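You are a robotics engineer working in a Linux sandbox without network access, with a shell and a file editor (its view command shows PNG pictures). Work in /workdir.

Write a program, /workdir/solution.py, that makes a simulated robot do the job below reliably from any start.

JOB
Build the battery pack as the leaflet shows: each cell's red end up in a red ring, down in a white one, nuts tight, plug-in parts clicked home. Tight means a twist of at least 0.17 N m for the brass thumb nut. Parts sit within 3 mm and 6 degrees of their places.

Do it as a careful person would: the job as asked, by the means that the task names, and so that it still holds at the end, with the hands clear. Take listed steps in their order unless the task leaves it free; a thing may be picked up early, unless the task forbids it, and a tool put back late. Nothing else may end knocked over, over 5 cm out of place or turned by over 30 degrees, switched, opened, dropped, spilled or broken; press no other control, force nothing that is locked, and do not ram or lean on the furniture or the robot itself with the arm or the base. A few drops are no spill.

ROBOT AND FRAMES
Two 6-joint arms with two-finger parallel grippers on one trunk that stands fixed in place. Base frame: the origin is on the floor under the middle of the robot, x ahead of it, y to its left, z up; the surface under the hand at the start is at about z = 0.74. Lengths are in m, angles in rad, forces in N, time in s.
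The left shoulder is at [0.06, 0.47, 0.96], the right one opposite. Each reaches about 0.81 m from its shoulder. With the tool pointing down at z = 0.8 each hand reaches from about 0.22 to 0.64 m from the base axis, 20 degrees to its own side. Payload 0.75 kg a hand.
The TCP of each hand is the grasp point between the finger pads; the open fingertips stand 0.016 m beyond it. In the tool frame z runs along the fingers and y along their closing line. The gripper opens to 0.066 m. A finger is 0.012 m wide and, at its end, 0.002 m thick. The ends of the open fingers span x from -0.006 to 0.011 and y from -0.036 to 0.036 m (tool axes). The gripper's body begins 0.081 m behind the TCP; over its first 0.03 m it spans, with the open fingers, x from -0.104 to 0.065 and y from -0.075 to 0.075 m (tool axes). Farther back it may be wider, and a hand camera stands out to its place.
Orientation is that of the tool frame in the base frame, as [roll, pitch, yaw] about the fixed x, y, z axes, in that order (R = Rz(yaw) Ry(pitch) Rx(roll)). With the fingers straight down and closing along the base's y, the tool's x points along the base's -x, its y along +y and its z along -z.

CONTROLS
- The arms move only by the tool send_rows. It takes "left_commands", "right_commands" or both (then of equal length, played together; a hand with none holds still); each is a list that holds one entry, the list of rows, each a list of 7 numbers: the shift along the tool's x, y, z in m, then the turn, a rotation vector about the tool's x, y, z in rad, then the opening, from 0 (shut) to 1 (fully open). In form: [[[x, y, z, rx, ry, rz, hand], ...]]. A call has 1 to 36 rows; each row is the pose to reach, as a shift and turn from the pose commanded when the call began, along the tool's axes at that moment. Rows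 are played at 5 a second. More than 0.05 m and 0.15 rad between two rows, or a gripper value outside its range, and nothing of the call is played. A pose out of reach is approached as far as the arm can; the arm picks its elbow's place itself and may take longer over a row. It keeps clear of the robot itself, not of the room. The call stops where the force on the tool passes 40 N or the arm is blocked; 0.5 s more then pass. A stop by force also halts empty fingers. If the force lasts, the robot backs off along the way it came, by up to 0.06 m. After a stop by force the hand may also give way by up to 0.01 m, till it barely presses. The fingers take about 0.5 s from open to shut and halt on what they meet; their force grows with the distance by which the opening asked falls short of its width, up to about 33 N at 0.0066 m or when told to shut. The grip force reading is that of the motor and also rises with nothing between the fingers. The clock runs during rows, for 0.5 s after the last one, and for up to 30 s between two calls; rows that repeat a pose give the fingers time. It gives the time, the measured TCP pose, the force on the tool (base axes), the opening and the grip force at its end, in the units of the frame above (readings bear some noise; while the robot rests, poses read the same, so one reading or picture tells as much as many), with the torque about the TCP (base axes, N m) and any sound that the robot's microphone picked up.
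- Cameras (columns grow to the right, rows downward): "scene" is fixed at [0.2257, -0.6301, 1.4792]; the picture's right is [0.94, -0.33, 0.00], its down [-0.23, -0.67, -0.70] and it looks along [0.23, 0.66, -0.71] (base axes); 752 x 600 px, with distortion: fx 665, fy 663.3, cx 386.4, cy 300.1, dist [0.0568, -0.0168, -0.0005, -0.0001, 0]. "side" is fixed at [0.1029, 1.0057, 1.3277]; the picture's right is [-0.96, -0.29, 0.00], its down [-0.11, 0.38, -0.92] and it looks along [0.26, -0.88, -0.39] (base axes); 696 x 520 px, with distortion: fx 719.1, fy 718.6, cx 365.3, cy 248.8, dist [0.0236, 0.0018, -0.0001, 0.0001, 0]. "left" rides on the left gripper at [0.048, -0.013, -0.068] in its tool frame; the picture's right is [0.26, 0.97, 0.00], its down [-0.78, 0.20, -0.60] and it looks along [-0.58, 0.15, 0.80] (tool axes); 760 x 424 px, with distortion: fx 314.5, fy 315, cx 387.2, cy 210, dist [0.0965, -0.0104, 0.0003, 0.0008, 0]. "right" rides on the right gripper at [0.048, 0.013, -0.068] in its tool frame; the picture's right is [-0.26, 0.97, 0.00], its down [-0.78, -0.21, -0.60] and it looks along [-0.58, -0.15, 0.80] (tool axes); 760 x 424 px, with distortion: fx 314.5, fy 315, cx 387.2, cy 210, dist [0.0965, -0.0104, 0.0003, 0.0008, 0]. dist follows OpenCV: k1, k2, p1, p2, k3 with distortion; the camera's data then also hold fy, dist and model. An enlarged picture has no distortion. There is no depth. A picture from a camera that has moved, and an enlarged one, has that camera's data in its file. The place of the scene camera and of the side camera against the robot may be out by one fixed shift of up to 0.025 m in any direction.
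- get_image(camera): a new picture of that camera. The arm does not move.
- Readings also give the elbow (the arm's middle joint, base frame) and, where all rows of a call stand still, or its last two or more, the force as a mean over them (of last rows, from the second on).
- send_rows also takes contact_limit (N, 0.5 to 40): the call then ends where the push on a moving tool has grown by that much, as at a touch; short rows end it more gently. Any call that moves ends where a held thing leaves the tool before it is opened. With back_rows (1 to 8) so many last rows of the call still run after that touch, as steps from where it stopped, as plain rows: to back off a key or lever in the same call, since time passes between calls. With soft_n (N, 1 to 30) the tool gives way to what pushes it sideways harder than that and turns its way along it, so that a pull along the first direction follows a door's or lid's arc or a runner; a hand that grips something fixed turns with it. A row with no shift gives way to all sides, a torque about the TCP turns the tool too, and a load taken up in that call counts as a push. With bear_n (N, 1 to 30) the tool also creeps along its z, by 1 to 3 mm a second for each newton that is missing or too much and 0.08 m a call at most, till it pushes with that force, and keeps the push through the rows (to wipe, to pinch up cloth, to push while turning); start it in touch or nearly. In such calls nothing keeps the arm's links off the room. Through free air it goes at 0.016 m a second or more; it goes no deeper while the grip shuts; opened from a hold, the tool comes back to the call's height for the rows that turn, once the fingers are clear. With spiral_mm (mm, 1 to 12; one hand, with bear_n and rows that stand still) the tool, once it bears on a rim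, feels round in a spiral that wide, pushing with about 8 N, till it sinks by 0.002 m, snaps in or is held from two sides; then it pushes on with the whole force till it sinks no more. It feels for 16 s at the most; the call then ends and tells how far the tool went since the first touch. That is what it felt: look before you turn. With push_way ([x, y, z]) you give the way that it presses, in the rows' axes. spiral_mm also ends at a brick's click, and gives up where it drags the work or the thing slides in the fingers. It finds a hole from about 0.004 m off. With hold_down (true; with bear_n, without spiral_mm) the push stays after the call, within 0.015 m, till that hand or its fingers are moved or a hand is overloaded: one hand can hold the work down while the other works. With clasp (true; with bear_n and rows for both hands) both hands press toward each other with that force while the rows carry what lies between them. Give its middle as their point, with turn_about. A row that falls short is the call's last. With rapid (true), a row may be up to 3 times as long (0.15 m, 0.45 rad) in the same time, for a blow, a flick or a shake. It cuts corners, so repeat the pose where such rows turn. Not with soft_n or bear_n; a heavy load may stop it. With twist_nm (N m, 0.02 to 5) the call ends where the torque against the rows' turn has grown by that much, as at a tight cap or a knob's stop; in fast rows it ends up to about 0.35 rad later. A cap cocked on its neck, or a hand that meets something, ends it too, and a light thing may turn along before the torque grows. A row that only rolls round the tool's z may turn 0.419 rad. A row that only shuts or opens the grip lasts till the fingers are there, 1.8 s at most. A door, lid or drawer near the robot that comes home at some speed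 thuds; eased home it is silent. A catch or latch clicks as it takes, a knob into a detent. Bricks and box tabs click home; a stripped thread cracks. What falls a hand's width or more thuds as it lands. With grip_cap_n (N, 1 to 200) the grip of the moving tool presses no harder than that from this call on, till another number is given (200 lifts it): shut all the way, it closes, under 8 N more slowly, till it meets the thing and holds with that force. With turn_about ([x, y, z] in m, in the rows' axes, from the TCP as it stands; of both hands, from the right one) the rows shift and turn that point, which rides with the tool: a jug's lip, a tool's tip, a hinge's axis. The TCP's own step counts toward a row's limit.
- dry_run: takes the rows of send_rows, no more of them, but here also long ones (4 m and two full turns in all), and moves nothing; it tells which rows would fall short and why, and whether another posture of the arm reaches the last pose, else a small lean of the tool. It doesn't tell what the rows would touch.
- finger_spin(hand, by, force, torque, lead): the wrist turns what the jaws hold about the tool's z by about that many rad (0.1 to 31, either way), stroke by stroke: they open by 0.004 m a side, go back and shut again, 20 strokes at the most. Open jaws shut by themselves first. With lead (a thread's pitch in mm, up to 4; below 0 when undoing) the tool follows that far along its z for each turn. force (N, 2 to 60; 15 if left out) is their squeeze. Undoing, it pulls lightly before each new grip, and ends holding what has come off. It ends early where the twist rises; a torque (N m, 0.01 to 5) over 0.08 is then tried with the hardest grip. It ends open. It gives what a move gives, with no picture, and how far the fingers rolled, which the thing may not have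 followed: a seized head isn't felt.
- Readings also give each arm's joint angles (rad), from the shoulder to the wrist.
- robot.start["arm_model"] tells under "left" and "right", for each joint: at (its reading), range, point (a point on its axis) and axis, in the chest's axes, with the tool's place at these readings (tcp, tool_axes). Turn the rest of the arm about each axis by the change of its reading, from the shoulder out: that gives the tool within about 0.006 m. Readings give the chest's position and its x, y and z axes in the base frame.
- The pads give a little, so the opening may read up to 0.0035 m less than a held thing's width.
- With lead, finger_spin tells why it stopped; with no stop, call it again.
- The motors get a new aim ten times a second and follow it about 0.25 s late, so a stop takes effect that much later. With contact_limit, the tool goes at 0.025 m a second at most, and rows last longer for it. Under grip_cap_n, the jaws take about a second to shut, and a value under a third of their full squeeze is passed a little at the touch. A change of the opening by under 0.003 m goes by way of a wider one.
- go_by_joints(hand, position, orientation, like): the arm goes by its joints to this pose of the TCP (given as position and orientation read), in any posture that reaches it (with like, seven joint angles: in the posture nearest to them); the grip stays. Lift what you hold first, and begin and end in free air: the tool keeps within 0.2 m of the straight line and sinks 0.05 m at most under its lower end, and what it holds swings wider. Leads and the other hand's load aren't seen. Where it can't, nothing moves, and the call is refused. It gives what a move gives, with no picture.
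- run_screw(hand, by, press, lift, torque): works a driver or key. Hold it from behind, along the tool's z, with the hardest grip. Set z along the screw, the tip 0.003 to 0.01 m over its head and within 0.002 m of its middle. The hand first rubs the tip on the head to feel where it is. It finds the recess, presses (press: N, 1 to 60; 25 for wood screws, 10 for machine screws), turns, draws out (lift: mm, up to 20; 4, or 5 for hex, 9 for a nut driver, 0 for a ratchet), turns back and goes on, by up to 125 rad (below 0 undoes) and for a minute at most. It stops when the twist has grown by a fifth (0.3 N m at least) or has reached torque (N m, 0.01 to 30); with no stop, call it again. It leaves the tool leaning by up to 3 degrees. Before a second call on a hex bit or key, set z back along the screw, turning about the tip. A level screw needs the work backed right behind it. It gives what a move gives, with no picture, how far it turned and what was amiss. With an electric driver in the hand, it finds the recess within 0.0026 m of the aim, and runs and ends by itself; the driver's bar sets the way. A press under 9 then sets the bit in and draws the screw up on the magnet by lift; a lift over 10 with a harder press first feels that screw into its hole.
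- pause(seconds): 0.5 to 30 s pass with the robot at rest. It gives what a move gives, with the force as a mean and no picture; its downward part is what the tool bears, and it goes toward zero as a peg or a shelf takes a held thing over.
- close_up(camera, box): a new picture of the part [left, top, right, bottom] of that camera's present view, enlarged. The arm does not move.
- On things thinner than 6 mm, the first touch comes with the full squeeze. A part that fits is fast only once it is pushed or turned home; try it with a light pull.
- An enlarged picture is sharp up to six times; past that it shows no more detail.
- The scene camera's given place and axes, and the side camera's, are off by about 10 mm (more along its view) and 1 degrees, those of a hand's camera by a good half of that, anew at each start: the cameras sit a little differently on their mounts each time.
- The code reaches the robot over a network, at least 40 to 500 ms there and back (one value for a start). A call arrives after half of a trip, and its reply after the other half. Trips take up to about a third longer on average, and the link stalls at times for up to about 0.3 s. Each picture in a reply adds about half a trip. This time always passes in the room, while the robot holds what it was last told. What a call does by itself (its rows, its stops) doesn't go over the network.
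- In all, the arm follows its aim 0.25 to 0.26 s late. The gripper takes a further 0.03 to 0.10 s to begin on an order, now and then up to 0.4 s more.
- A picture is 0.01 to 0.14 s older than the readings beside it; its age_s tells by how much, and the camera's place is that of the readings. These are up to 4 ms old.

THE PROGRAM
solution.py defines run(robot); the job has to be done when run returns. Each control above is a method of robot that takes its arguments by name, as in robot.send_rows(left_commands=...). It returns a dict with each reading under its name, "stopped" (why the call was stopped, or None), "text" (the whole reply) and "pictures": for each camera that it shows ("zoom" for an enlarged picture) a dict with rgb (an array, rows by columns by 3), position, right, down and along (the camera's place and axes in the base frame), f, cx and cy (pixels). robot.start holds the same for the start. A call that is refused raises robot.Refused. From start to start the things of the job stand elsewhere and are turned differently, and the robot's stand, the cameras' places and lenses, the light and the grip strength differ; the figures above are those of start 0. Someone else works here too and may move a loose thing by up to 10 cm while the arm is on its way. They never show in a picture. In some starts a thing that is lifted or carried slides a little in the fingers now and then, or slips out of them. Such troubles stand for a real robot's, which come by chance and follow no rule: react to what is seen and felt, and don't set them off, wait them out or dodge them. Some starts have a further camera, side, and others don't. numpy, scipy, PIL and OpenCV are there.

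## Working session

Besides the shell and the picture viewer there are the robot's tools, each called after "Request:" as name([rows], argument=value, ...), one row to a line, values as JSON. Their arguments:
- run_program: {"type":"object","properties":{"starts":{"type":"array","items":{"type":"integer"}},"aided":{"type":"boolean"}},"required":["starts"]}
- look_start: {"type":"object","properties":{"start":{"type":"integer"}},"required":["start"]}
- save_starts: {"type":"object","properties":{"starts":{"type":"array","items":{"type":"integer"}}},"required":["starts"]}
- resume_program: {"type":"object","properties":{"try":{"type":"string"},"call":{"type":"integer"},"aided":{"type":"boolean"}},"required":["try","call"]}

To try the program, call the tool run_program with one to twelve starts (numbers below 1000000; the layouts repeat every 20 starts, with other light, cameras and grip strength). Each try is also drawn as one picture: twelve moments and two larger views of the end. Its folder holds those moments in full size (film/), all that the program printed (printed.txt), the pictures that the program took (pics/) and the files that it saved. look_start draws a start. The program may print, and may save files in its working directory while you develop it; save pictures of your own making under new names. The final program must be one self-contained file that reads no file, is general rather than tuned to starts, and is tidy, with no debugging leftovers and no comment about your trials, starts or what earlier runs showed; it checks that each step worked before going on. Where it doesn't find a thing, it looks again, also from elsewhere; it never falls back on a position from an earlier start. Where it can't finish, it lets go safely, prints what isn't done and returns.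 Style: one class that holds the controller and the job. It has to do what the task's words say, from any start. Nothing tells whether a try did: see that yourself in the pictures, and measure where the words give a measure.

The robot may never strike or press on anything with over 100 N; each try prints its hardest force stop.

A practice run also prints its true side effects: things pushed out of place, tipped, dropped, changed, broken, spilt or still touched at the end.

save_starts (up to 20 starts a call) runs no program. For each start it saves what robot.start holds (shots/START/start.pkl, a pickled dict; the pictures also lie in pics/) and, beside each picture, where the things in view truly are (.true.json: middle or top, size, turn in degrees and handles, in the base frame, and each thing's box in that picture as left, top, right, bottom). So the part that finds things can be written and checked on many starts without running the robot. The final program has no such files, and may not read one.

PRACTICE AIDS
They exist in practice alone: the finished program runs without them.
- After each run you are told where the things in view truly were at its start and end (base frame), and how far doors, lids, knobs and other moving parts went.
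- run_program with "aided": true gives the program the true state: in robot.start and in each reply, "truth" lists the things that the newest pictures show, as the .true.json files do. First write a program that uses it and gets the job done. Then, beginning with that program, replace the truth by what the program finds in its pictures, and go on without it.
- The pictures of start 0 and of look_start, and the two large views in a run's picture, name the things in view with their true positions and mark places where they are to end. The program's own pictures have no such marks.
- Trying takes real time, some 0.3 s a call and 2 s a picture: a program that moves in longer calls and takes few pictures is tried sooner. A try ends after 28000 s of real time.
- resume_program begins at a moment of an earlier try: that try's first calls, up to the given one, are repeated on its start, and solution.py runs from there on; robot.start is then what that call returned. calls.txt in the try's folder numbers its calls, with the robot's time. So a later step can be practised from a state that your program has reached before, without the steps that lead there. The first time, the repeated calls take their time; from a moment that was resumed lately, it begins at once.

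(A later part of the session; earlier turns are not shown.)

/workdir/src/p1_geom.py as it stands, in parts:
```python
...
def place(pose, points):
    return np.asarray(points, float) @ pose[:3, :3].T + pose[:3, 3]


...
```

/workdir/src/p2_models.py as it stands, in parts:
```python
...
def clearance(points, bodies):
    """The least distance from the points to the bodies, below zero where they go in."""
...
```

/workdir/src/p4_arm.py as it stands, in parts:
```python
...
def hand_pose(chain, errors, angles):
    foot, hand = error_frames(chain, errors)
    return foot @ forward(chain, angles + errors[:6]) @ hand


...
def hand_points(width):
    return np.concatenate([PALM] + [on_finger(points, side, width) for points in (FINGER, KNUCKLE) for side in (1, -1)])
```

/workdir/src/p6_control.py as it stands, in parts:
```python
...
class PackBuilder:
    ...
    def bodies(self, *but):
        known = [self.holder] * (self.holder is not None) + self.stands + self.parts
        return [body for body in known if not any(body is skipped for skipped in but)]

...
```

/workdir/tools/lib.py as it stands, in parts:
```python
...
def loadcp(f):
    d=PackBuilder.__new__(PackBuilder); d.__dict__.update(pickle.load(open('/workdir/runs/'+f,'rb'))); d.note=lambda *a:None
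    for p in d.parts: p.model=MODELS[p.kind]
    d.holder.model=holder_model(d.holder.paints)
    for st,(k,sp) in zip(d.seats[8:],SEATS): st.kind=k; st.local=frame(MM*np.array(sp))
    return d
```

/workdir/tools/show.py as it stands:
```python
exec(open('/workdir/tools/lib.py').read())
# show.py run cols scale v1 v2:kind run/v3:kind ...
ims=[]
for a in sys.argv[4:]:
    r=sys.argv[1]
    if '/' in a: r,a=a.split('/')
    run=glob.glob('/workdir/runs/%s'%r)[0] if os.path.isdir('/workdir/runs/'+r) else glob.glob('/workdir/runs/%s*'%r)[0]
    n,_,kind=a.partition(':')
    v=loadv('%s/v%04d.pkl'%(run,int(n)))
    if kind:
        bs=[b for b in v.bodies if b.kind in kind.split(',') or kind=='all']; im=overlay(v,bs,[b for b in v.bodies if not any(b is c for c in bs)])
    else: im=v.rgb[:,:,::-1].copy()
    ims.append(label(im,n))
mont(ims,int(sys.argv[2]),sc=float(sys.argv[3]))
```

```bash
cd /workdir; grep -n -E "REGRIP|STROKE|TROUBLE|tighten|nut started|NOT TIGHT|REPLY.*(twist|heard)" runs/032_start22/log.txt | sed -n '1,200p' | cut -c1-220 | awk 'NR>0' | tail -62; ls runs/032_start22 | grep -v '^v0' | head -40
```

```text
599:542 t975 REGRIP height 5.23 miss [1.4 1.  1.4] holder [505.9 -50.5] -90.24 sag [  0.7 -23.3   1.9   2.2  -6.6  -4.6]
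600:544 t980 STROKE [  2.    0.3  -0.    0.   -0.3 -89.1] [-10.3, 5.6, -0.6] [-0.24, -0.16, 0.16] 21.4 {} None
604:547 t986 REGRIP height 4.98 miss [-0.2 -1.4  0.1] holder [506. -51.] -90.14 sag [ -0.9 -25.5   4.3   6.3  -9.9  -9.2]
605:549 t991 STROKE [ -1.3   1.2  -0.3   0.2   0.2 -89.2] [-14.3, 10.1, 1.7] [-0.01, -0.16, 0.14] 21.7 {} None
609:552 t996 REGRIP height 4.78 miss [1.  1.3 0.1] holder [505.4 -50. ] -89.07 sag [  1.  -15.5 -17.   -0.8   8.    5.4]
610:554 t1002 STROKE [  1.    0.5  -0.3   0.4   0.2 -90.8] [-14.1, 10.8, -0.9] [-0.05, -0.35, 0.08] 22.2 {} None
614:557 t1008 REGRIP height 4.47 miss [ 1.3 -0.2  0.3] holder [505.4 -50.1] -88.72 sag [  1.2 -19.3  -9.7  -2.3   3.5   2.4]
615:559 t1013 STROKE [  1.    0.3  -0.2   0.1   0.1 -89.9] [-11.9, 8.4, 0.1] [-0.02, -0.31, 0.14] 22.0 {} None
619:562 t1018 REGRIP height 4.26 miss [ 0.3 -0.4  1.1] holder [505.3 -49.8] -88.68 sag [ -0.2 -15.9 -13.2   4.5   5.   -2.1]
620:564 t1024 STROKE [  1.2   0.4  -0.4   0.2  -0.1 -90.1] [-10.7, 7.3, -0.9] [-0.04, -0.24, 0.12] 22.4 {} None
624:567 t1030 REGRIP height 4.0 miss [ 0.2 -0.7  0.9] holder [505.2 -50.1] -88.64 sag [  0.1 -19.6  -5.6   3.5  -4.3  -1.4]
625:569 t1035 STROKE [  1.3   0.9  -0.1   0.4   0.1 -89.8] [-8.8, 6.4, 1.9] [0.14, -0.02, 0.01] 21.6 {} None
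629:572 t1040 REGRIP height 3.79 miss [ 1.  -1.3 -0.3] holder [505.7 -49.6] -88.45 sag [ -2.7 -20.   -7.2   1.7  -1.6  -1.8]
630:574 t1046 STROKE [  0.7   0.4  -0.7   0.4  -0.1 -90.2] [-12.4, 10.2, 0.9] [0.0, -0.39, 0.1] 22.1 {} None
634:577 t1052 REGRIP height 3.51 miss [0.  0.6 1.8] holder [505.5 -49.5] -88.06 sag [ -1.2 -12.7 -19.1   1.2   7.2  -0.4]
635:579 t1057 STROKE [  1.3   0.9  -0.2   0.3   0.2 -90.1] [-13.5, 10.9, 1.6] [-0.03, -0.34, 0.11] 21.6 {} None
639:582 t1062 REGRIP height 3.28 miss [ 0.4  0.4 -0.2] holder [505.4 -49.3] -87.74 sag [ -0.8 -20.6  -6.    2.3  -0.5   3. ]
640:584 t1068 STROKE [  2.    0.9  -0.4   0.2  -0.2 -90. ] [-11.6, 8.9, 0.1] [-0.16, -0.26, 0.15] 22.2 {} None
644:587 t1074 REGRIP height 2.97 miss [0.5 0.  1.6] holder [505.9 -49.6] -87.7 sag [ -0.3 -24.5   4.5   4.1  -8.8   1.5]
645:589 t1080 STROKE [  1.4   0.7  -0.1   0.3  -0.6 -89.8] [-10.5, 7.3, 0.5] [-0.16, -0.22, 0.15] 22.1 {} None
649:592 t1085 REGRIP height 2.72 miss [-1.2 -0.3  0.7] holder [506.  -49.7] -87.78 sag [ -0.  -16.7 -14.5   2.    7.1  -0.1]
650:594 t1090 STROKE [  1.5   0.4   0.1   0.2  -0.1 -90.4] [-12.1, 10.1, -0.2] [0.02, -0.37, 0.13] 21.6 {} None
654:597 t1096 REGRIP height 2.49 miss [ 1.5 -0.5  0.6] holder [505.9 -49.7] -87.64 sag [ -1.1 -18.9  -9.3   1.6   4.8   0.6]
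655:599 t1101 STROKE [  0.6   0.8  -0.    0.4  -0.2 -90.1] [-11.5, 8.3, 0.1] [-0.06, -0.38, 0.15] 22.4 {} None
659:602 t1107 REGRIP height 2.08 miss [-0.4  0.1  1.7] holder [506.1 -50. ] -87.88 sag [ -0.  -16.9 -11.4   2.4   4.6  -1.1]
660:604 t1112 STROKE [  1.4   0.4  -0.6   0.4   0.1 -90.2] [-12.2, 9.8, 0.5] [-0.05, -0.34, 0.14] 21.3 {} None
664:607 t1118 REGRIP height 1.83 miss [ 0.5 -0.7  0.3] holder [505.9 -49.8] -87.87 sag [  0.  -19.2  -7.7  -0.    0.8   3.3]
665:609 t1124 STROKE [  0.9   0.7  -0.1   0.3  -0.  -90.3] [-13.3, 9.6, 1.0] [-0.04, -0.38, 0.11] 22.1 {} None
669:612 t1129 REGRIP height 1.58 miss [-0.8  0.3  1.2] holder [506.1 -49.4] -87.65 sag [  1.1 -17.  -12.4   0.4   3.6   1.3]
670:614 t1134 STROKE [  1.5   0.5  -0.3   0.3  -0.1 -90.2] [-12.4, 8.1, 0.1] [-0.08, -0.33, 0.15] 22.3 {} None
674:617 t1140 REGRIP height 1.27 miss [ 1.1 -1.3  0.6] holder [506.2 -50. ] -88.02 sag [ -1.5 -15.9 -12.6   1.3   4.2   2.8]
675:619 t1146 STROKE [  0.1   0.6  -0.8   0.3   0.3 -90.5] [-15.0, 11.7, 2.8] [0.0, -0.36, 0.15] 21.8 {} None
679:622 t1151 REGRIP height 1.31 miss [ 0.6  0.4 -0.5] holder [506.  -48.8] -87.16 sag [ -1.3 -16.4 -13.4   2.1   5.7   3.5]
680:624 t1157 STROKE [  1.4   0.4  -0.3   0.5  -0.  -90.5] [-11.7, 8.1, 0.2] [-0.09, -0.4, 0.13] 22.1 {} None
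684:627 t1162 REGRIP height 0.87 miss [-0.  -0.6  1.7] holder [506.2 -49.2] -87.13 sag [ -1.1 -13.7 -16.9   2.8   6.4  -0.1]
685:629 t1168 STROKE [  1.3   0.6  -0.5   0.5   0.  -90.6] [-10.5, 8.5, 0.7] [0.01, -0.31, 0.1] 21.8 {'twist_nm': 0.26} None
689:632 t1174 REGRIP height 0.6 miss [-0.1 -0.5  0.3] holder [506.4 -49.6] -87.31 sag [ -0.6 -14.4 -17.7  -0.1   5.7   4.6]
690:634 t1180 STROKE [  1.    0.3  -0.3   0.4  -0.1 -90.4] [-12.5, 9.4, 1.1] [0.03, -0.26, 0.14] 22.0 {'twist_nm': 0.26} None
694:637 t1186 REGRIP height 0.44 miss [1.5 0.9 0.7] holder [506.2 -48.9] -87.0 sag [ -0.7 -19.4  -6.9   0.9   2.1   1.8]
695:639 t1191 STROKE [  1.6   0.7  -0.3   0.4  -0.2 -89.9] [-11.0, 6.9, 0.8] [-0.01, -0.42, 0.14] 21.6 {'twist_nm': 0.26} None
699:642 t1197 REGRIP height 0.02 miss [-0.8 -0.7  1.2] holder [506.5 -49.5] -87.36 sag [ -0.4 -16.1 -13.8   1.2   6.1  -0.1]
700:644 t1202 STROKE [ -0.    0.4  -0.5   0.2   0.  -90.6] [-15.1, 11.2, 1.2] [-0.02, -0.34, 0.14] 21.8 {'twist_nm': 0.26} None
704:647 t1208 REGRIP height 0.01 miss [ 1.4  0.4 -0.7] holder [505.5 -48.3] -86.87 sag [ -1.  -20.8  -5.7   4.9   1.1  -3.6]
705:649 t1214 STROKE [  1.1   0.2  -0.1   0.4  -0.  -90.1] [-8.5, 5.2, 0.4] [-0.03, -0.32, 0.09] 22.1 {'twist_nm': 0.26} None
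709:652 t1219 REGRIP height -0.12 miss [ 0.2 -0.7  1. ] holder [505.7 -48.7] -86.7 sag [  0.2 -21.5  -4.1   0.6  -3.2  -1.7]
710:654 t1225 STROKE [  1.    0.3  -0.2   0.1  -0.3 -89.4] [-10.4, 7.6, -0.3] [-0.08, -0.2, 0.16] 21.7 {'twist_nm': 0.26} None
714:657 t1230 REGRIP height -0.11 miss [-0.  -0.6  1.4] holder [505.6 -48.4] -86.4 sag [  0.2 -12.8 -18.6  -0.1   7.1  -2.1]
715:659 t1236 STROKE [  0.5   0.7  -0.5   0.2   0.3 -90.4] [-13.9, 10.9, 1.2] [0.01, -0.43, 0.13] 22.1 {'twist_nm': 0.26} None
719:662 t1242 REGRIP height -0.2 miss [0.7 0.4 0. ] holder [505.4 -48.1] -85.79 sag [  1.3 -15.5 -14.4   0.3   2.9   2.8]
720:664 t1249 STROKE [  1.4   0.7  -0.2  -0.3   0.  -89.2] [-12.3, 8.6, 0.1] [-0.08, -0.17, 0.34] 21.6 {'twist_nm': 0.22} None
724:667 t1254 REGRIP height -0.42 miss [ 0.2 -1.4 -0.1] holder [505.7 -48.2] -85.46 sag [ -0.9 -14.4 -18.4   0.6   7.7   4.5]
725:669 t1262 STROKE [  0.7  -0.4  -0.6  -0.3   0.2 -89.9] [-11.6, 8.5, -0.2] [-0.03, -0.3, 0.29] 21.8 {'twist_nm': 0.22} None
729:672 t1267 REGRIP height -0.52 miss [1.  0.5 0.2] holder [506.  -47.7] -85.25 sag [ -1.  -21.5  -4.6   2.5  -0.6  -4.8]
731:674 t1272 STROKE [ -0.1   1.1  -0.3  -0.5   0.3 -27.5] [-5.4, 6.0, -0.7] [-0.26, -0.13, -0.12] 21.7 {'twist_nm': 0.2} stopped in row 5 (left hand): the torque grew by the amount asked; the commanded pose is now the m
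732:676 t1276 tighten left 0.2 30.0 4.75
742:684 t1294 REGRIP height -0.3 miss [ 0.4 -0.3  1.4] holder [506.4 -47.6] -85.17 sag [  0.5 -15.  -18.9  -1.9   6.8   4.8]
744:686 t1298 STROKE [ -0.9   0.6  -0.4   0.    0.6 -34.6] [-7.4, 8.5, 0.3] [-0.16, -0.1, -0.07] 21.3 {'twist_nm': 0.2} stopped in row 7 (left hand): the torque grew by the amount asked; the commanded pose is now the mea
784:724 t1376 TROUBLE the pack is not where it was
791:734 t1414 TROUBLE the pack is not where it was
803:745 t1450 TROUBLE the pack is not where it was
810:755 t1486 TROUBLE the pack is not where it was
817:764 t1521 TROUBLE the pack is not where it was
all.py
calls.txt
cp_end.pkl
cp_prepared.pkl
cp_seat0.pkl
cp_seat1.pkl
cp_seat10.pkl
cp_seat11.pkl
cp_seat12.pkl
cp_seat2.pkl
cp_seat3.pkl
cp_seat4.pkl
cp_seat5.pkl
cp_seat6.pkl
cp_seat7.pkl
cp_seat8.pkl
cp_seat9.pkl
film
film.png
fits.pkl
log.txt
pics
printed.txt
solution.py
src
trace.pkl
```

```bash
cd /workdir; sed -n '726,800p' runs/032_start22/log.txt | cut -c1-200; ls runs/032_start22/v0[67]*; ls runs/032_start22/film
```

```text
672 t1267 pack v0672 0.6 63 [ 0.   0.5  0.2 -0.7 -0.2  0.2] [0.2 0.  0.2 0.2 0.1 0.2]
672 t1267 base v0672 0.0 0 [0. 0. 0. 0. 0. 0.] [0.5 0.5 0.3 0.1 0.1 0.3]
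672 t1267 fit v0672 nut 0.73 57 [ 0.1  0.1 -0.5  0.6  0.2 -0. ] [0.3 0.1 0.1 0.2 0.2 0.5]
672 t1267 REGRIP height -0.52 miss [1.  0.5 0.2] holder [506.  -47.7] -85.25 sag [ -1.  -21.5  -4.6   2.5  -0.6  -4.8]
674 t1272 REPLY send_rows stopped in row 5 (left hand): the torque grew by the amount asked; the commanded pose is now the measured one | ['stopped in row 5 (left hand): the torque grew by the amount 
674 t1272 STROKE [ -0.1   1.1  -0.3  -0.5   0.3 -27.5] [-5.4, 6.0, -0.7] [-0.26, -0.13, -0.12] 21.7 {'twist_nm': 0.2} stopped in row 5 (left hand): the torque grew by the amount asked; the commanded p
676 t1276 tighten left 0.2 30.0 4.75
679 t1284 pack v0679 0.75 215 [-0.   0.7 -0.3 -0.7  0.1 -0.4] [0.1 0.1 0.1 0.1 0.1 0.1]
679 t1284 base v0679 0.86 48 [ 0.1  0.2  0.1 -0.   0.  -0. ] [0.2 0.5 0.2 0.1 0.1 0.1]
679 t1284 fit v0679 nut 0.59 39 [-0.3 -0.5  0.1  0.2 -0.1  0. ] [0.1 0.2 0.2 0.3 0.4 0.5]
680 t1288   step left 18.56 [ 0.7  1.4 14.9  0.  -0.1  0.1] [1.4, -1.6, 3.4]
681 t1289   step left 8.17 [-0.7 -0.7  6.4  0.1 -0.3 -0.1] [2.8, -1.5, 4.0]
682 t1290   step left 6.0 [-2.  -1.1 -1.   0.2  0.2 -0. ] [-2.6, 1.3, 3.3]
684 t1294 pack v0684 0.71 71 [ 0.3 -0.5 -0.  -1.  -0.1  0.5] [0.1 0.  0.1 0.2 0.1 0.2]
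684 t1294 base v0684 0.0 0 [0. 0. 0. 0. 0. 0.] [0.5 0.5 0.3 0.1 0.1 0.3]
684 t1294 fit v0684 nut 0.68 51 [-0.2  0.2  0.2  0.8  0.2 -0. ] [0.3 0.1 0.2 0.2 0.2 0.5]
684 t1294 REGRIP height -0.3 miss [ 0.4 -0.3  1.4] holder [506.4 -47.6] -85.17 sag [  0.5 -15.  -18.9  -1.9   6.8   4.8]
686 t1298 REPLY send_rows stopped in row 7 (left hand): the torque grew by the amount asked; the commanded pose is now the measured one | ['stopped in row 7 (left hand): the torque grew by the amount 
686 t1298 STROKE [ -0.9   0.6  -0.4   0.    0.6 -34.6] [-7.4, 8.5, 0.3] [-0.16, -0.1, -0.07] 21.3 {'twist_nm': 0.2} stopped in row 7 (left hand): the torque grew by the amount asked; the commanded pos
688 t1302 CHECKPOINT seat12 time 1302.4 real 2115 cpu 115
688 t1302 SEAT nut [72.  0. 98.] 1.0
688 t1302 hold nut left -0.15 24.0 33.0 180.0 [0.  0.  9.5]
691 t1312 fit v0691 nut 0.74 52 [-0.4  0.3  0.6 -0.   0.4  0. ] [0.2 0.1 0.2 0.4 0.3 8. ]
692 t1314   step left 20.22 [-2.8 -1.8 13.8  0.   0.3 -0.4] [-2.4, 1.8, 2.8]
693 t1315   step left 7.59 [-1.1 -2.5 10.3 -0.2 -0.3 -0.3] [0.6, -1.5, 2.2]
694 t1317   step left 6.0 [ 0.1  0.7  1.5 -0.  -0.1 -0.2] [-0.5, -1.2, 2.2]
695 t1318   step left 2.0 [ 0.   1.4  0.3 -0.1 -0.1  0.1] [-0.6, 1.0, 3.3]
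696 t1319 gripped nut 22.6
699 t1328 fit v0699 nut 0.86 46 [-0.4 -1.   0.9 -0.3 -0.6  0. ] [0.1 0.3 0.2 0.3 0.3 1.5]
699 t1328 grip [4.6 0.  3.7] [-31.3  -0.7 -48. ]
700 t1329   step left 25.0 [ 1.6 -1.4 23.7 -0.2 -0.3  0.4] [-7.2, 7.9, 2.9]
701 t1331   step left 13.05 [ 1.2 -0.1 13.5 -0.1 -0.2 -0.2] [-6.8, 8.2, 4.1]
702 t1332   step left 7.44 [ 0.7 -2.  11.1 -0.7 -0.3 -0.5] [-9.8, 10.4, 11.0]
703 t1333   step left 6.09 [ 1.2 -2.7  9.3 -0.7 -0.6 -0.6] [-13.8, 14.0, 16.7]
705 t1337 hold nut right 0.69 24.0 9.0 345.0 [0.  0.  9.5]
708 t1351 fit v0708 nut 0.54 25 [-1.6 -0.3 -6.7  0.6  0.2  0.5] [0.1 0.1 0.4 0.6 0.4 8. ]
709 t1353   step right 21.41 [-0.9 -0.3 17.2 -0.2  0.1  0.1] [0.8, 2.5, 2.9]
710 t1354   step right 9.48 [-0.5 -0.1  7.3  0.2  0.  -0. ] [0.4, 1.6, 3.3]
711 t1355   step right 6.0 [-0.7 -1.3 -0.3 -0.1  0.2 -0.1] [-3.6, -3.4, 3.2]
712 t1357 gripped nut 22.7
715 t1362 fit v0715 nut 0.72 35 [ 0.3  0.9  0.3 -0.1  0.1 -0. ] [0.1 0.1 0.2 0.4 0.5 1.5]
715 t1362 grip [-0.7 -0.2  4.2] [ -9.   -0.1 -56.6]
715 t1362 pack v0715 0.42 102 [ 0.   1.6 -2.6  0.5  1.   0.3] [0.1 0.2 0.4 0.1 0.1 0.1]
715 t1362 base v0715 0.76 79 [-0.1  0.   0.   0.  -0.  -0. ] [0.2 0.2 0.2 0.1 0.1 0.1]
716 t1365   step right 11.09 [-3.4  2.8  7.3 -0.1 -0.1  0.4] [3.1, 1.6, 3.3]
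717 t1367   step right 7.32 [-1.4  1.7  0.7  0.1 -0.2  0.4] [4.3, 3.1, 7.3]
718 t1367 fit v0718 nut 0.63 30 [-0.  -0.1  0.1 -0.9  0.2  0. ] [0.1 0.2 0.2 0.4 0.5 1.5]
718 t1367 grip [-0.5 -0.1  4.1] [ -9.9  -0.1 -56.4]
718 t1367 pack v0718 0.43 109 [-0.7 -0.2 -2.3  0.5  0.5 -0. ] [0.1 0.2 0.3 0.1 0.1 0.1]
718 t1367 base v0718 0.83 85 [-0.  0. -0.  0.  0. -0.] [0.2 0.2 0.2 0.1 0.1 0.1]
719 t1369   step right 6.7 [ 0.5  3.2 11.  -0.3 -0.   0. ] [7.7, 6.5, 11.5]
720 t1370   step right 6.05 [ 0.9  3.4  9.5  0.4 -0.   0.4] [6.2, 4.1, 12.5]
720 t1370 entry
721 t1372   step right 7.42 [ 1.   3.8 12.7  0.7 -0.1  0.4] [6.2, 5.0, 13.4]
722 t1373   step right 6.98 [ 1.5  3.8 12.6  0.8 -0.5  0.3] [3.7, 5.1, 16.0]
724 t1376 fit v0724 nut 0.64 33 [ 0.8 -0.4  1.2  1.2  4.6  0. ] [0.3 0.1 0.4 0.5 0.4 1.5]
724 t1376 grip [-0.8 -0.4  3.2] [-14.5  -0.4 -55.4]
724 t1376 pack v0724 0.07 8 [ 0.2 -6.3  2.9 -0.   0.1  0.2] [0.3 0.6 1.3 0.3 0.3 0.3]
724 t1376 TROUBLE the pack is not where it was
729 t1387 fit v0729 holder 0.43 369 [-0.7 -0.5 -0.   0.  -0.  -0.1] [0.1 0.1 0.  0.  0.  0.1]
731 t1398 fit v0731 holder 0.47 526 [-0.2 -0.5 -0.   0.  -0.   0. ] [0.1 0.1 0.  0.  0.  0.1]
731 t1398 SEAT nut [72.  0. 98.] 1.0
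734 t1414 fit v0734 nut 0.82 43 [-0.2 -1.2  1.8 -4.8 -0.8  0.1] [0.1 0.2 0.2 0.3 0.4 1.5]
734 t1414 grip [ 0.7 -0.2  1.2] [-19.2  -0.  -54. ]
734 t1414 pack v0734 0.25 51 [-0.2  0.9 -2.3  0.3  0.4  0.1] [0.2 0.2 0.2 0.1 0.1 0.2]
734 t1414 TROUBLE the pack is not where it was
738 t1422 fit v0738 holder 0.42 363 [-0.5 -0.  -0.   0.   0.  -0.1] [0.1 0.1 0.  0.  0.  0.1]
740 t1433 fit v0740 holder 0.47 525 [-0.4  0.1 -0.   0.  -0.  -0.1] [0.1 0.1 0.  0.  0.  0.1]
740 t1433 SEAT nut [72.  0. 98.] 1.0
743 t1447 fit v0743 nut 0.8 42 [-0.  -0.1  0.2  0.1 -0.1 -0. ] [0.1 0.2 0.2 0.3 0.3 1.5]
743 t1447 grip [ 0.8 -0.2  1. ] [-19.1   0.1 -54. ]
743 t1447 pack v0743 0.41 108 [-1.2  0.2 -1.4  0.6 -0.4 -0.2] [0.2 0.1 0.3 0.1 0.1 0.1]
743 t1447 base v0743 0.75 67 [ 0.1  0.  -0.1  0.1  0.   0. ] [0.1 0.2 0.2 0.1 0.1 0.1]
744 t1450   step right 5.07 [-0.1  1.3  0.6 -0.7  0.6  0.2] [0.5, 0.9, 2.5]
745 t1450 fit v0745 nut 0.64 34 [ 0.  0. -0. -0. -0. -0.] [0.1 0.3 0.2 0.3 0.3 1.5]
runs/032_start22/v0602.pkl
runs/032_start22/v0607.pkl
runs/032_start22/v0612.pkl
runs/032_start22/v0617.pkl
runs/032_start22/v0622.pkl
runs/032_start22/v0627.pkl
runs/032_start22/v0632.pkl
runs/032_start22/v0637.pkl
runs/032_start22/v0642.pkl
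runs/032_start22/v0647.pkl
runs/032_start22/v0652.pkl
runs/032_start22/v0657.pkl
runs/032_start22/v0662.pkl
runs/032_start22/v0667.pkl
runs/032_start22/v0672.pkl
runs/032_start22/v0679.pkl
runs/032_start22/v0684.pkl
runs/032_start22/v0691.pkl
runs/032_start22/v0699.pkl
runs/032_start22/v0708.pkl
runs/032_start22/v0715.pkl
runs/032_start22/v0718.pkl
runs/032_start22/v0724.pkl
runs/032_start22/v0729.pkl
runs/032_start22/v0731.pkl
runs/032_start22/v0734.pkl
runs/032_start22/v0738.pkl
runs/032_start22/v0740.pkl
runs/032_start22/v0743.pkl
runs/032_start22/v0745.pkl
runs/032_start22/v0750.pkl
runs/032_start22/v0752.pkl
runs/032_start22/v0755.pkl
runs/032_start22/v0759.pkl
runs/032_start22/v0761.pkl
runs/032_start22/v0764.pkl
00_0s.png
01_60s.png
02_101s.png
03_168s.png
04_240s.png
05_377s.png
06_525s.png
07_770s.png
08_905s.png
09_1120s.png
10_1309s.png
11_1540s.png
```

```bash
cd /workdir; python3 tools/show.py 032_start22 3 0.7 679:all 699:all 715:all 718:all 729:all 731:all
```

```text
(no output)
```

View /workdir/v/m.png

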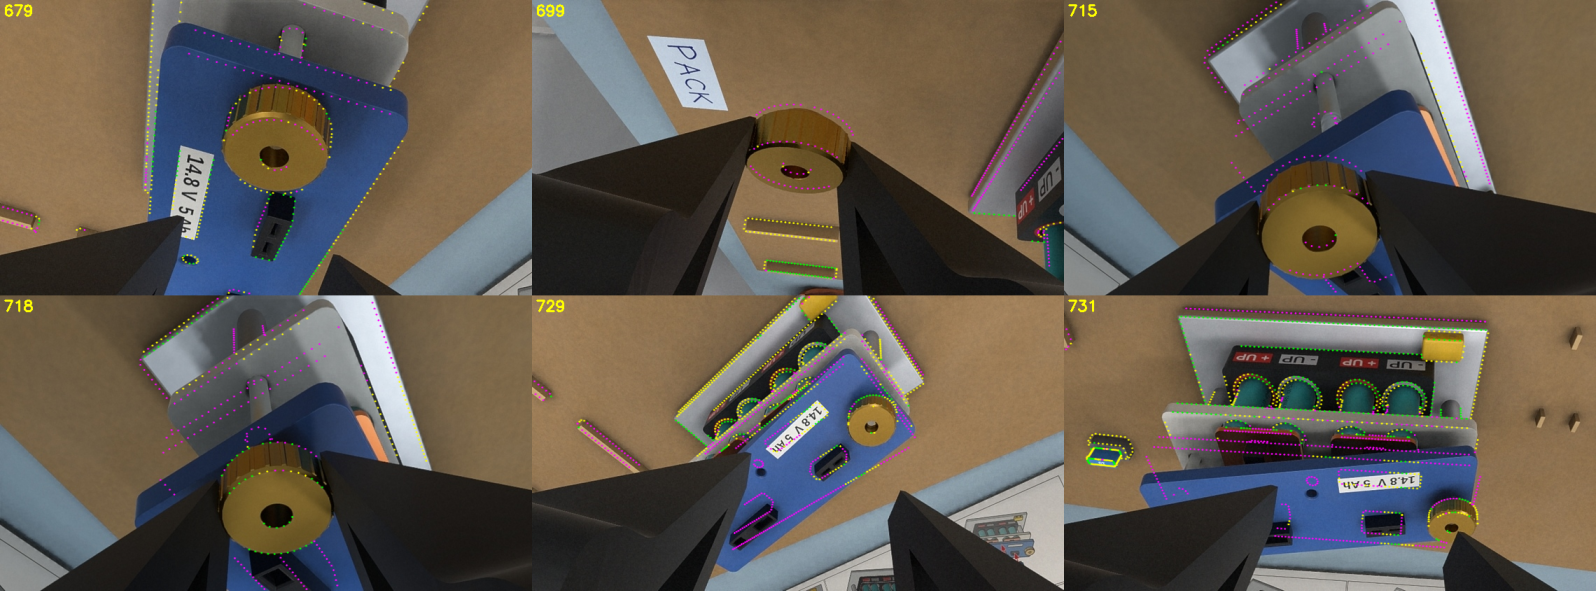

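```bash
cd /workdir; python3 -c "
import cv2
a=cv2.imread('runs/032_start22/film/10_1309s.png'); print(a.shape)
b=cv2.imread('runs/032_start22/film.png'); print(b.shape)
"; ls v | head -50; cat runs/032_start22/printed.txt | tail -20
```

```text
(400, 640, 3)
(1000, 1280, 3)
all_a.png
all_b.png
cal.pkl
cal1.txt
cams.pkl
cpx_656.pkl
dims.pkl
fv.pkl
m.png
m1.png
m2.png
Stopped because the pack is not where it was. Not set in: nut, board, fuse, probe
```

View /workdir/runs/032_start22/film.png

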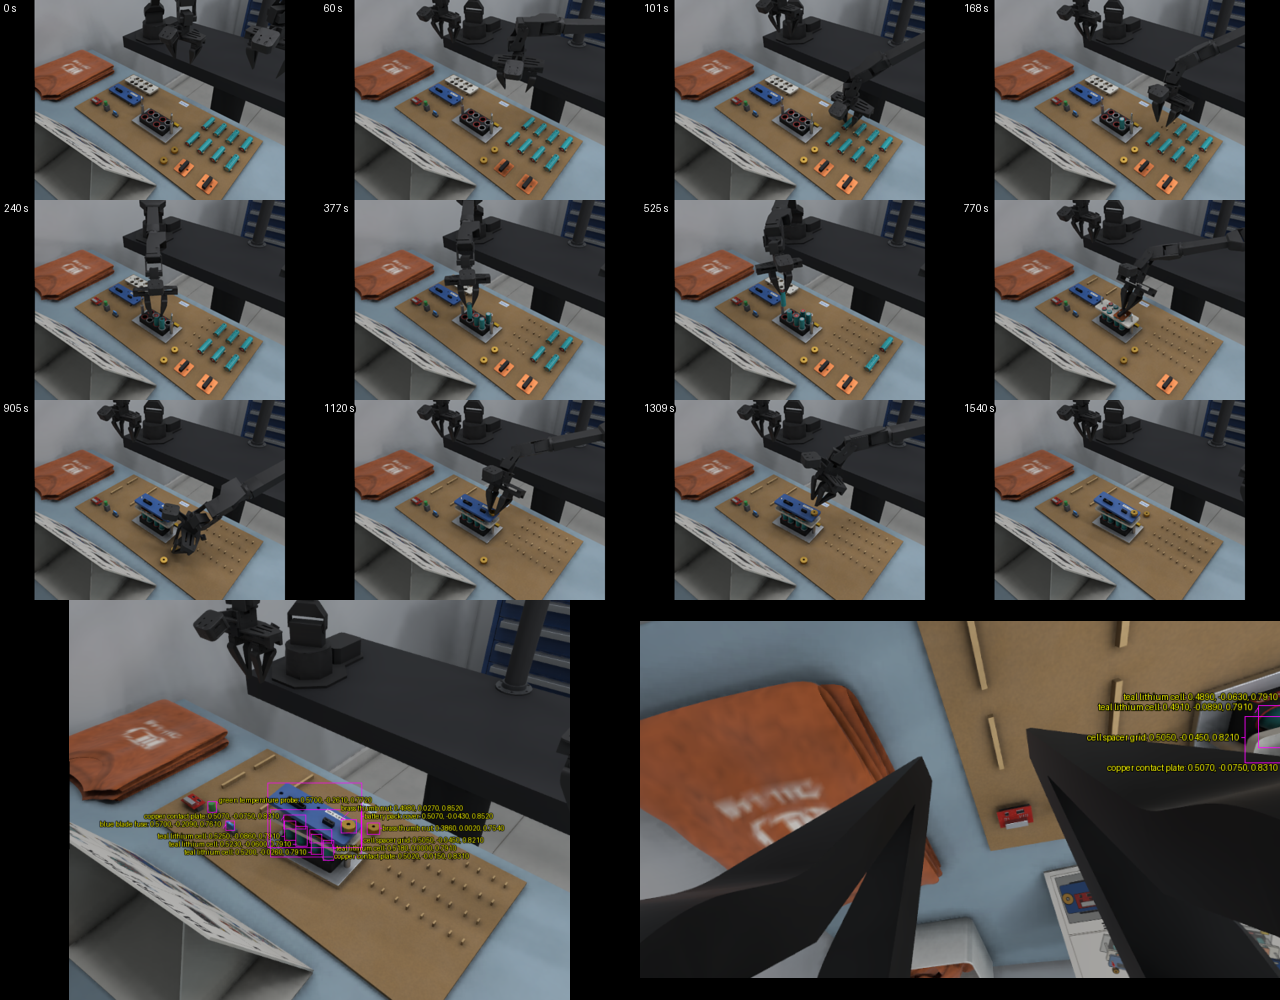

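```bash
cd /workdir; python3 tools/show.py 032_start22 4 0.52 602:all 642:all 647:all 652:all 657:all 662:all 667:all 672:all 679:all 684:all 691:all 708:all
```

```text
(no output)
```

View /workdir/v/m.png

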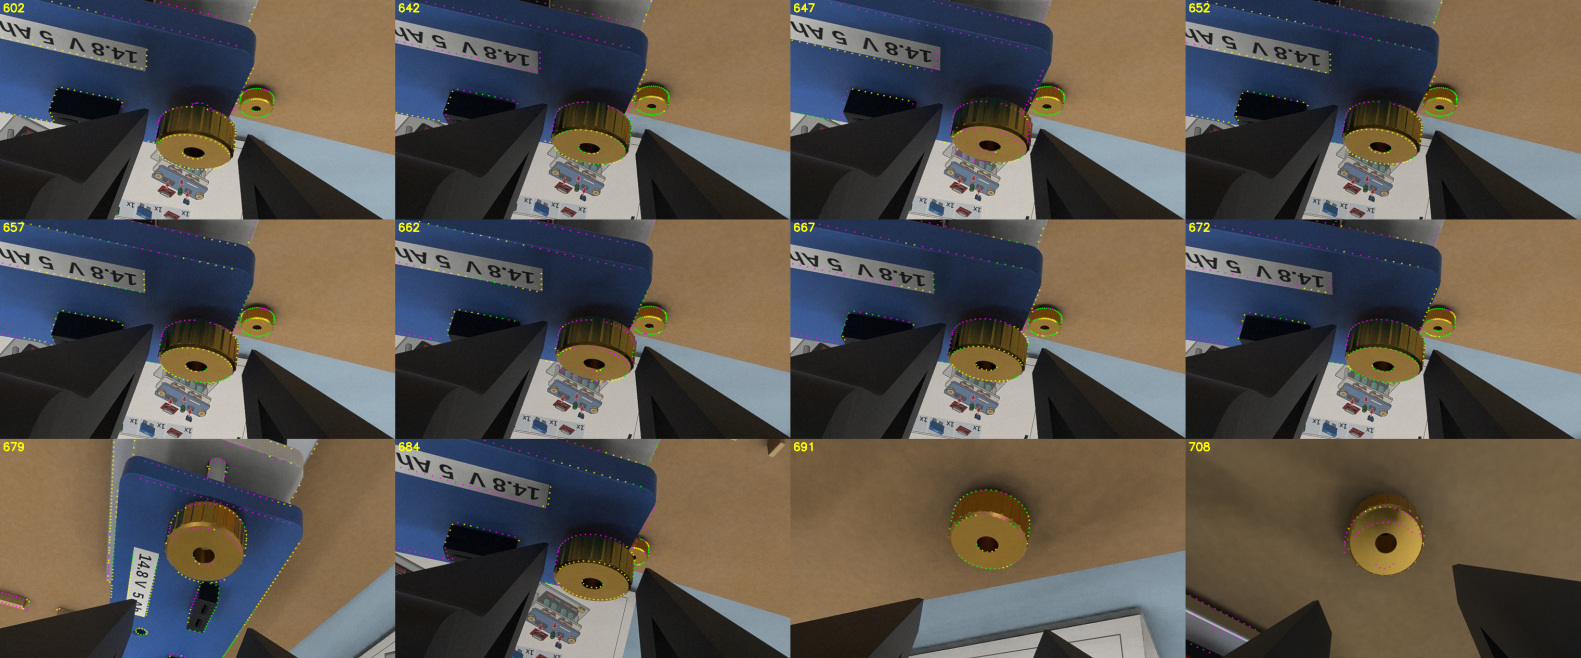

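```bash
cd /workdir; for r in 20 22 23 25 26 28 31 32; do echo == $r; awk '/SEAT nut \[72/{f=1} f&&n<22{print; n++}' runs/032_start$r/log.txt | grep -E "step|hold|TROUBLE|fit" | sed -n '1p;7,14p' | cut -c1-130; done
```

```text
== 20
744 t1652 hold nut left -0.14 24.0 36.0 285.0 [0.  0.  9.5]
755 t1680 fit v0755 nut 0.67 34 [-0.3 -0.   0.4  0.1 -0.1  0. ] [0.4 0.1 0.2 0.4 0.3 1.5]
756 t1683   step left 24.21 [ 0.3  3.9 18.3  0.6  0.3  0.2] [-2.9, 6.8, 2.2]
757 t1684   step left 10.08 [ 3.  -2.5 12.2 -0.5 -0.3  0.2] [-3.3, 7.9, 4.1]
758 t1686   step left 6.69 [ 1.1 -3.1  4.  -0.4 -0.4 -0.1] [-2.4, 7.2, 1.9]
759 t1687   step left 4.0 [ 2.3 -3.8  3.3 -0.3 -0.7 -0.1] [-2.3, 2.6, 6.9]
760 t1689   step left 3.34 [ 2.5 -3.8  3.3 -0.3 -0.9 -0.2] [-1.8, 2.3, 10.9]
762 t1694 hold nut right 0.67 24.0 12.0 0.0 [0.  0.  9.5]
765 t1706 fit v0765 nut 0.94 44 [0.3 0.1 0.  0.3 0.4 0.4] [0.1 0.1 0.3 0.4 0.4 8. ]
== 22
688 t1302 hold nut left -0.15 24.0 33.0 180.0 [0.  0.  9.5]
699 t1328 fit v0699 nut 0.86 46 [-0.4 -1.   0.9 -0.3 -0.6  0. ] [0.1 0.3 0.2 0.3 0.3 1.5]
700 t1329   step left 25.0 [ 1.6 -1.4 23.7 -0.2 -0.3  0.4] [-7.2, 7.9, 2.9]
701 t1331   step left 13.05 [ 1.2 -0.1 13.5 -0.1 -0.2 -0.2] [-6.8, 8.2, 4.1]
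702 t1332   step left 7.44 [ 0.7 -2.  11.1 -0.7 -0.3 -0.5] [-9.8, 10.4, 11.0]
703 t1333   step left 6.09 [ 1.2 -2.7  9.3 -0.7 -0.6 -0.6] [-13.8, 14.0, 16.7]
705 t1337 hold nut right 0.69 24.0 9.0 345.0 [0.  0.  9.5]
708 t1351 fit v0708 nut 0.54 25 [-1.6 -0.3 -6.7  0.6  0.2  0.5] [0.1 0.1 0.4 0.6 0.4 8. ]
709 t1353   step right 21.41 [-0.9 -0.3 17.2 -0.2  0.1  0.1] [0.8, 2.5, 2.9]
== 23
== 25
== 26
== 28
== 31
== 32
682 t1467 hold nut left -0.03 24.0 30.0 300.0 [0.  0.  9.5]
693 t1495   step left 24.46 [ 0.9 -2.2 22.3 -0.4  0.   0.1] [-4.4, 10.1, 2.7]
694 t1496   step left 12.25 [ 0.8  1.1  9.6  0.2 -0.2  0.2] [0.1, -1.0, 3.4]
695 t1498   step left 5.28 [ 0.9  1.4  3.9  0.2 -0.2  0.2] [0.8, -0.7, 2.7]
696 t1499   step left 3.92 [ 0.6  1.5  1.9  0.3 -0.3 -0. ] [-4.1, 5.5, 7.2]
697 t1501   step left 2.0 [ 0.7  1.4  1.8  0.2 -0.3  0. ] [-2.7, 7.0, 7.7]
698 t1502   step left 2.0 [ 1.5 -0.5  1.8 -0.  -0.3 -0.3] [-4.7, 9.4, 10.7]
700 t1507 hold nut right 0.67 24.0 12.0 345.0 [0.  0.  9.5]
703 t1519 fit v0703 nut 0.7 34 [0.5 0.2 0.3 0.2 0.  0.1] [0.1 0.1 0.3 0.4 0.3 8. ]
```

```bash
cd /workdir; cat > tools/t.py <<'E'
exec(open('/workdir/tools/lib.py').read())
d=loadcp('032_start22/cp_seat12.pkl')
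tr=pickle.load(open('runs/032_start22/trace.pkl','rb'))
for t in tr:
    if 696<=t['n']<=706:
        arm=d.left if t['side']=='left' else d.right
        for nm,a in (('end',t['end']),):
            p=hand_pose(arm.chain,arm.errors,a); P=place(p,hand_points(0.024))
            cl=[(round(clearance(P,[b])*1e3,1),getattr(b,'kind','st')) for b in d.bodies()]
            print(t['n'],t['side'],p[:3,3]*1e3,'z',p[:3,2],'y',p[:3,1],'low',(P[:,2].min()-d.level)*1e3,sorted(cl)[:3],t['F'],t['M'], a/DEG)
print(d.holder.pose)
E
python3 tools/t.py
```

```text
697 left [611.68  77.3  783.76] z [ 0.41 -0.34 -0.85] y [ 0.64  0.77 -0.  ] low 35.18565952513342 [(np.float64(22.6), 'nut'), (np.float64(26.0), 'nut'), (np.float64(27.4), 'cover')] [4.3, -1.1, -6.4] [-0.2, -0.17, 0.04] [-34.97 -21.42  41.08  -2.79  39.69   7.13]
698 left [386.    -5.93 796.27] z [-0.13 -0.54 -0.83] y [ 0.97 -0.26  0.02] low 47.331536130767795 [(np.float64(21.9), 'nut'), (np.float64(25.2), 'cover'), (np.float64(32.5), 'holder')] [0.9, -1.0, 2.8] [0.14, 0.16, -0.14] [-45.95 -35.08  66.45 -39.04  48.22  84.8 ]
700 left [386.18  -3.18 773.23] z [-0.14 -0.53 -0.84] y [ 0.97 -0.25 -0.01] low 24.495477978174417 [(np.float64(7.3), 'cover'), (np.float64(15.7), 'nut'), (np.float64(25.2), 'holder')] [-7.2, 7.9, 2.9] [0.01, -0.11, -0.02] [-45.75 -32.35  65.87 -39.56  47.59  85.16]
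701 left [385.81  -1.87 763.04] z [-0.15 -0.53 -0.84] y [ 0.97 -0.26 -0.01] low 14.283364367243422 [(np.float64(2.2), 'cover'), (np.float64(17.4), 'nut'), (np.float64(22.3), 'grid')] [-6.8, 8.2, 4.1] [0.12, -0.19, 0.08] [-45.63 -31.16  65.74 -40.13  47.26  86.54]
702 left [385.32  -3.75 760.58] z [-0.15 -0.53 -0.83] y [ 0.96 -0.27 -0.  ] low 11.846843009079677 [(np.float64(0.8), 'cover'), (np.float64(17.0), 'nut'), (np.float64(19.2), 'grid')] [-9.8, 10.4, 11.0] [-0.04, -1.05, 0.62] [-45.65 -30.74  65.7  -41.13  46.92  87.83]
703 left [385.83  -4.42 758.77] z [-0.15 -0.53 -0.83] y [ 0.96 -0.27  0.  ] low 10.062926115011805 [(np.float64(0.0), 'cover'), (np.float64(16.5), 'nut'), (np.float64(17.8), 'grid')] [-13.8, 14.0, 16.7] [0.0, -1.82, 1.04] [-45.72 -30.51  65.64 -41.22  46.54  88.2 ]
705 left [383.67  -1.46 795.17] z [-0.16 -0.52 -0.84] y [ 0.96 -0.27 -0.02] low 46.240764828805126 [(np.float64(22.6), 'nut'), (np.float64(24.5), 'cover'), (np.float64(33.1), 'holder')] [2.3, -1.5, -5.9] [-0.12, -0.17, 0.15] [-45.59 -34.67  65.57 -38.12  50.73  83.26]
706 left [361.4  335.79 953.59] z [ 0.03 -0.01 -1.  ] y [-0.    1.   -0.01] low 207.46631506985457 [(inf, 'board'), (inf, 'cell'), (inf, 'cell')] [7.6, -3.8, 0.3] [-0.14, -0.2, -0.02] [-24.17 -81.82  99.55   2.09  71.98 -24.62]
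[[ 0.08  1.    0.    0.51]
 [-1.    0.08  0.   -0.05]
 [ 0.    0.    1.    0.75]
 [ 0.    0.    0.    1.  ]]
```

```bash
cd /workdir; for r in 23 25 26 28 31; do echo == $r; n=$(grep -n "TROUBLE the pack" runs/032_start$r/log.txt | head -1 | cut -d: -f1); grep -n "TROUBLE" runs/032_start$r/log.txt | head -8| cut -c1-80; done; r=25; awk '$1>=690 && $1<=730' runs/032_start25/log.txt | cut -c1-200
```

```text
== 23
80:59 t114 TROUBLE the cell is not seen in the left hand
176:156 t309 TROUBLE the cell is not seen in the left hand
474:443 t814 TROUBLE the plate slipped from the fingers
481:476 t874 TROUBLE the plate is not where it was
591:581 t1062 TROUBLE the right hand was held up (stopped in row 5 (right hand):
628:621 t1144 TROUBLE the nut slipped from the fingers
867:860 t1663 TROUBLE the pack is not where it was
881:878 t1723 TROUBLE the pack is not where it was
== 25
81:73 t143 TROUBLE the cell is not seen in the left hand
764:718 t1417 TROUBLE the pack is not where it was
771:737 t1501 TROUBLE the pack is not found
778:756 t1596 TROUBLE the pack is not found
785:775 t1695 TROUBLE the pack is not found
792:794 t1792 TROUBLE the pack is not found
== 26
474:449 t911 TROUBLE the plate is not where it was
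753:710 t1474 TROUBLE the pack is not where it was
760:729 t1561 TROUBLE the pack is not found
767:748 t1656 TROUBLE the pack is not found
774:767 t1753 TROUBLE the pack is not found
781:786 t1853 TROUBLE the pack is not found
== 28
599:561 t1144 TROUBLE the cover does not go in
677:635 t1280 TROUBLE the cover does not go in
934:877 t1844 TROUBLE the pack is not where it was
945:889 t1879 TROUBLE the pack is not where it was
958:907 t1942 TROUBLE the pack is not where it was
971:925 t2007 TROUBLE the pack is not where it was
985:944 t2074 TROUBLE the pack is not where it was
== 31
731:672 t1275 TROUBLE the pack is not where it was
746:696 t1370 TROUBLE the pack is not where it was
761:720 t1465 TROUBLE the pack is not where it was
776:744 t1561 TROUBLE the pack is not where it was
791:768 t1658 TROUBLE the pack is not where it was
690 t1350 pack v0690 0.64 68 [ 0.4 -0.1  0.4  0.1  0.  -0.3] [0.1 0.  0.1 0.1 0.1 0.2]
690 t1350 base v0690 0.0 0 [0. 0. 0. 0. 0. 0.] [0.5 0.5 0.3 0.1 0.1 0.3]
690 t1350 fit v0690 nut 0.78 59 [-0.2  0.7  0.1 -0.   0.   0. ] [0.3 0.1 0.1 0.2 0.2 0.5]
690 t1350 REGRIP height 1.09 miss [-1.1  0.4 -0.6] holder [512.2 -40.5] -96.77 sag [ -1.6 -20.8  -5.7   3.9  -1.8  -4.7]
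692 t1356 STROKE [ -0.5   0.9  -0.3   0.5   0.3 -90.3] [-16.2, 11.5, 0.9] [0.04, -0.4, 0.14] 25.2 {'twist_nm': 0.26} None
695 t1361 pack v0695 0.66 70 [ 0.6 -0.1  0.7 -0.   0.  -0.2] [0.1 0.  0.1 0.1 0.1 0.1]
695 t1361 base v0695 0.0 0 [0. 0. 0. 0. 0. 0.] [0.5 0.5 0.3 0.1 0.1 0.3]
695 t1361 fit v0695 nut 0.77 58 [-0.3  0.6  0.   0.1 -0.  -0. ] [0.3 0.1 0.1 0.2 0.2 0.5]
695 t1361 REGRIP height 0.86 miss [-0.3 -0.1 -0. ] holder [512.5 -40.6] -96.98 sag [  0.1 -15.2 -19.8  -6.9   8.8   8. ]
697 t1367 STROKE [ -0.7   0.4  -0.4   0.3   0.1 -90.7] [-15.7, 11.5, 0.5] [0.03, -0.33, 0.13] 24.9 {'twist_nm': 0.26} None
700 t1373 pack v0700 0.73 77 [ 0.6  0.2  0.5 -0.   0.  -0.2] [0.1 0.  0.1 0.1 0.1 0.1]
700 t1373 base v0700 0.0 0 [0. 0. 0. 0. 0. 0.] [0.5 0.5 0.3 0.1 0.1 0.3]
700 t1373 fit v0700 nut 0.76 59 [-0.4  0.5  0.   0.1 -0.1 -0. ] [0.2 0.1 0.1 0.2 0.2 0.5]
700 t1373 REGRIP height 0.62 miss [0.7 1.  1.5] holder [513.  -40.4] -97.15 sag [ -1.7 -18.2  -5.6   5.7   0.2  -4.8]
702 t1379 STROKE [ -0.5   0.5  -0.6   0.    0.2 -90.2] [-16.2, 11.1, 1.6] [-0.14, -0.24, 0.13] 25.0 {'twist_nm': 0.26} None
705 t1385 pack v0705 0.67 69 [ 0.5 -0.3  0.5 -0.   0.  -0.1] [0.1 0.  0.1 0.1 0.1 0.2]
705 t1385 base v0705 0.0 0 [0. 0. 0. 0. 0. 0.] [0.5 0.5 0.3 0.1 0.1 0.3]
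705 t1385 fit v0705 nut 0.77 58 [-0.2  0.6 -0.   0.1 -0.  -0. ] [0.3 0.1 0.1 0.2 0.2 0.5]
705 t1385 REGRIP height 0.36 miss [-0.9 -0.1 -0.6] holder [513.3 -40.7] -97.29 sag [ -0.3 -19.2  -9.1  -0.9   1.8   2.8]
707 t1391 STROKE [ -0.5   0.4  -0.2   0.5   0.1 -90.4] [-17.0, 12.4, 1.7] [-0.01, -0.32, 0.16] 24.5 {'twist_nm': 0.26} None
710 t1396 pack v0710 0.69 71 [ 0.6 -0.   0.6  0.1 -0.  -0.2] [0.1 0.  0.1 0.1 0.1 0.2]
710 t1396 base v0710 0.0 0 [0. 0. 0. 0. 0. 0.] [0.5 0.5 0.3 0.1 0.1 0.3]
710 t1396 fit v0710 nut 0.76 57 [-0.2  0.6 -0.1 -0.   0.   0. ] [0.3 0.1 0.1 0.2 0.2 0.5]
710 t1396 REGRIP height 0.04 miss [-0.4 -1.6 -0.2] holder [513.7 -40.7] -97.49 sag [ -1.5 -15.4 -18.8  -4.7   5.3   6.7]
712 t1403 STROKE [  0.7   0.6  -0.5   0.3  -0.2 -90.3] [-17.0, 10.9, -0.9] [0.06, -0.32, 0.12] 24.8 {'twist_nm': 0.26} None
715 t1408 pack v0715 0.73 80 [ 2.   0.2  0.5  0.1  0.  -0.4] [0.1 0.  0.1 0.1 0.1 0.2]
715 t1408 base v0715 0.0 0 [0. 0. 0. 0. 0. 0.] [0.5 0.5 0.3 0.1 0.1 0.3]
715 t1408 fit v0715 nut 0.74 53 [-0.   0.8 -0.1 -0.  -0.  -0. ] [0.3 0.1 0.1 0.2 0.2 0.5]
715 t1408 REGRIP height -0.13 miss [-1.2  2.6  2.1] holder [515.2 -40.5] -97.88 sag [ -1.8 -20.6  -2.5   7.7  -3.4 -10.6]
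718 t1417 pack v0718 0.15 17 [ 2.1  2.1 -3.6 -0.1  0.   0.5] [0.3 0.1 0.2 0.1 0.2 0.2]
718 t1417 TROUBLE the pack is not where it was
723 t1426 fit v0723 holder 0.42 453 [-0.5  1.  -0.   0.  -0.  -0.1] [0.1 0.1 0.  0.  0.  0.1]
726 t1441 fit v0726 holder 0.36 306 [-0.6  0.9 -0.   0.  -0.  -0.3] [0.1 0.1 0.  0.  0.  0.1]
729 t1456 fit v0729 holder 0.44 511 [-0.1  0.9 -0.  -0.  -0.  -0.2] [0.1 0.1 0.  0.  0.  0.1]
```

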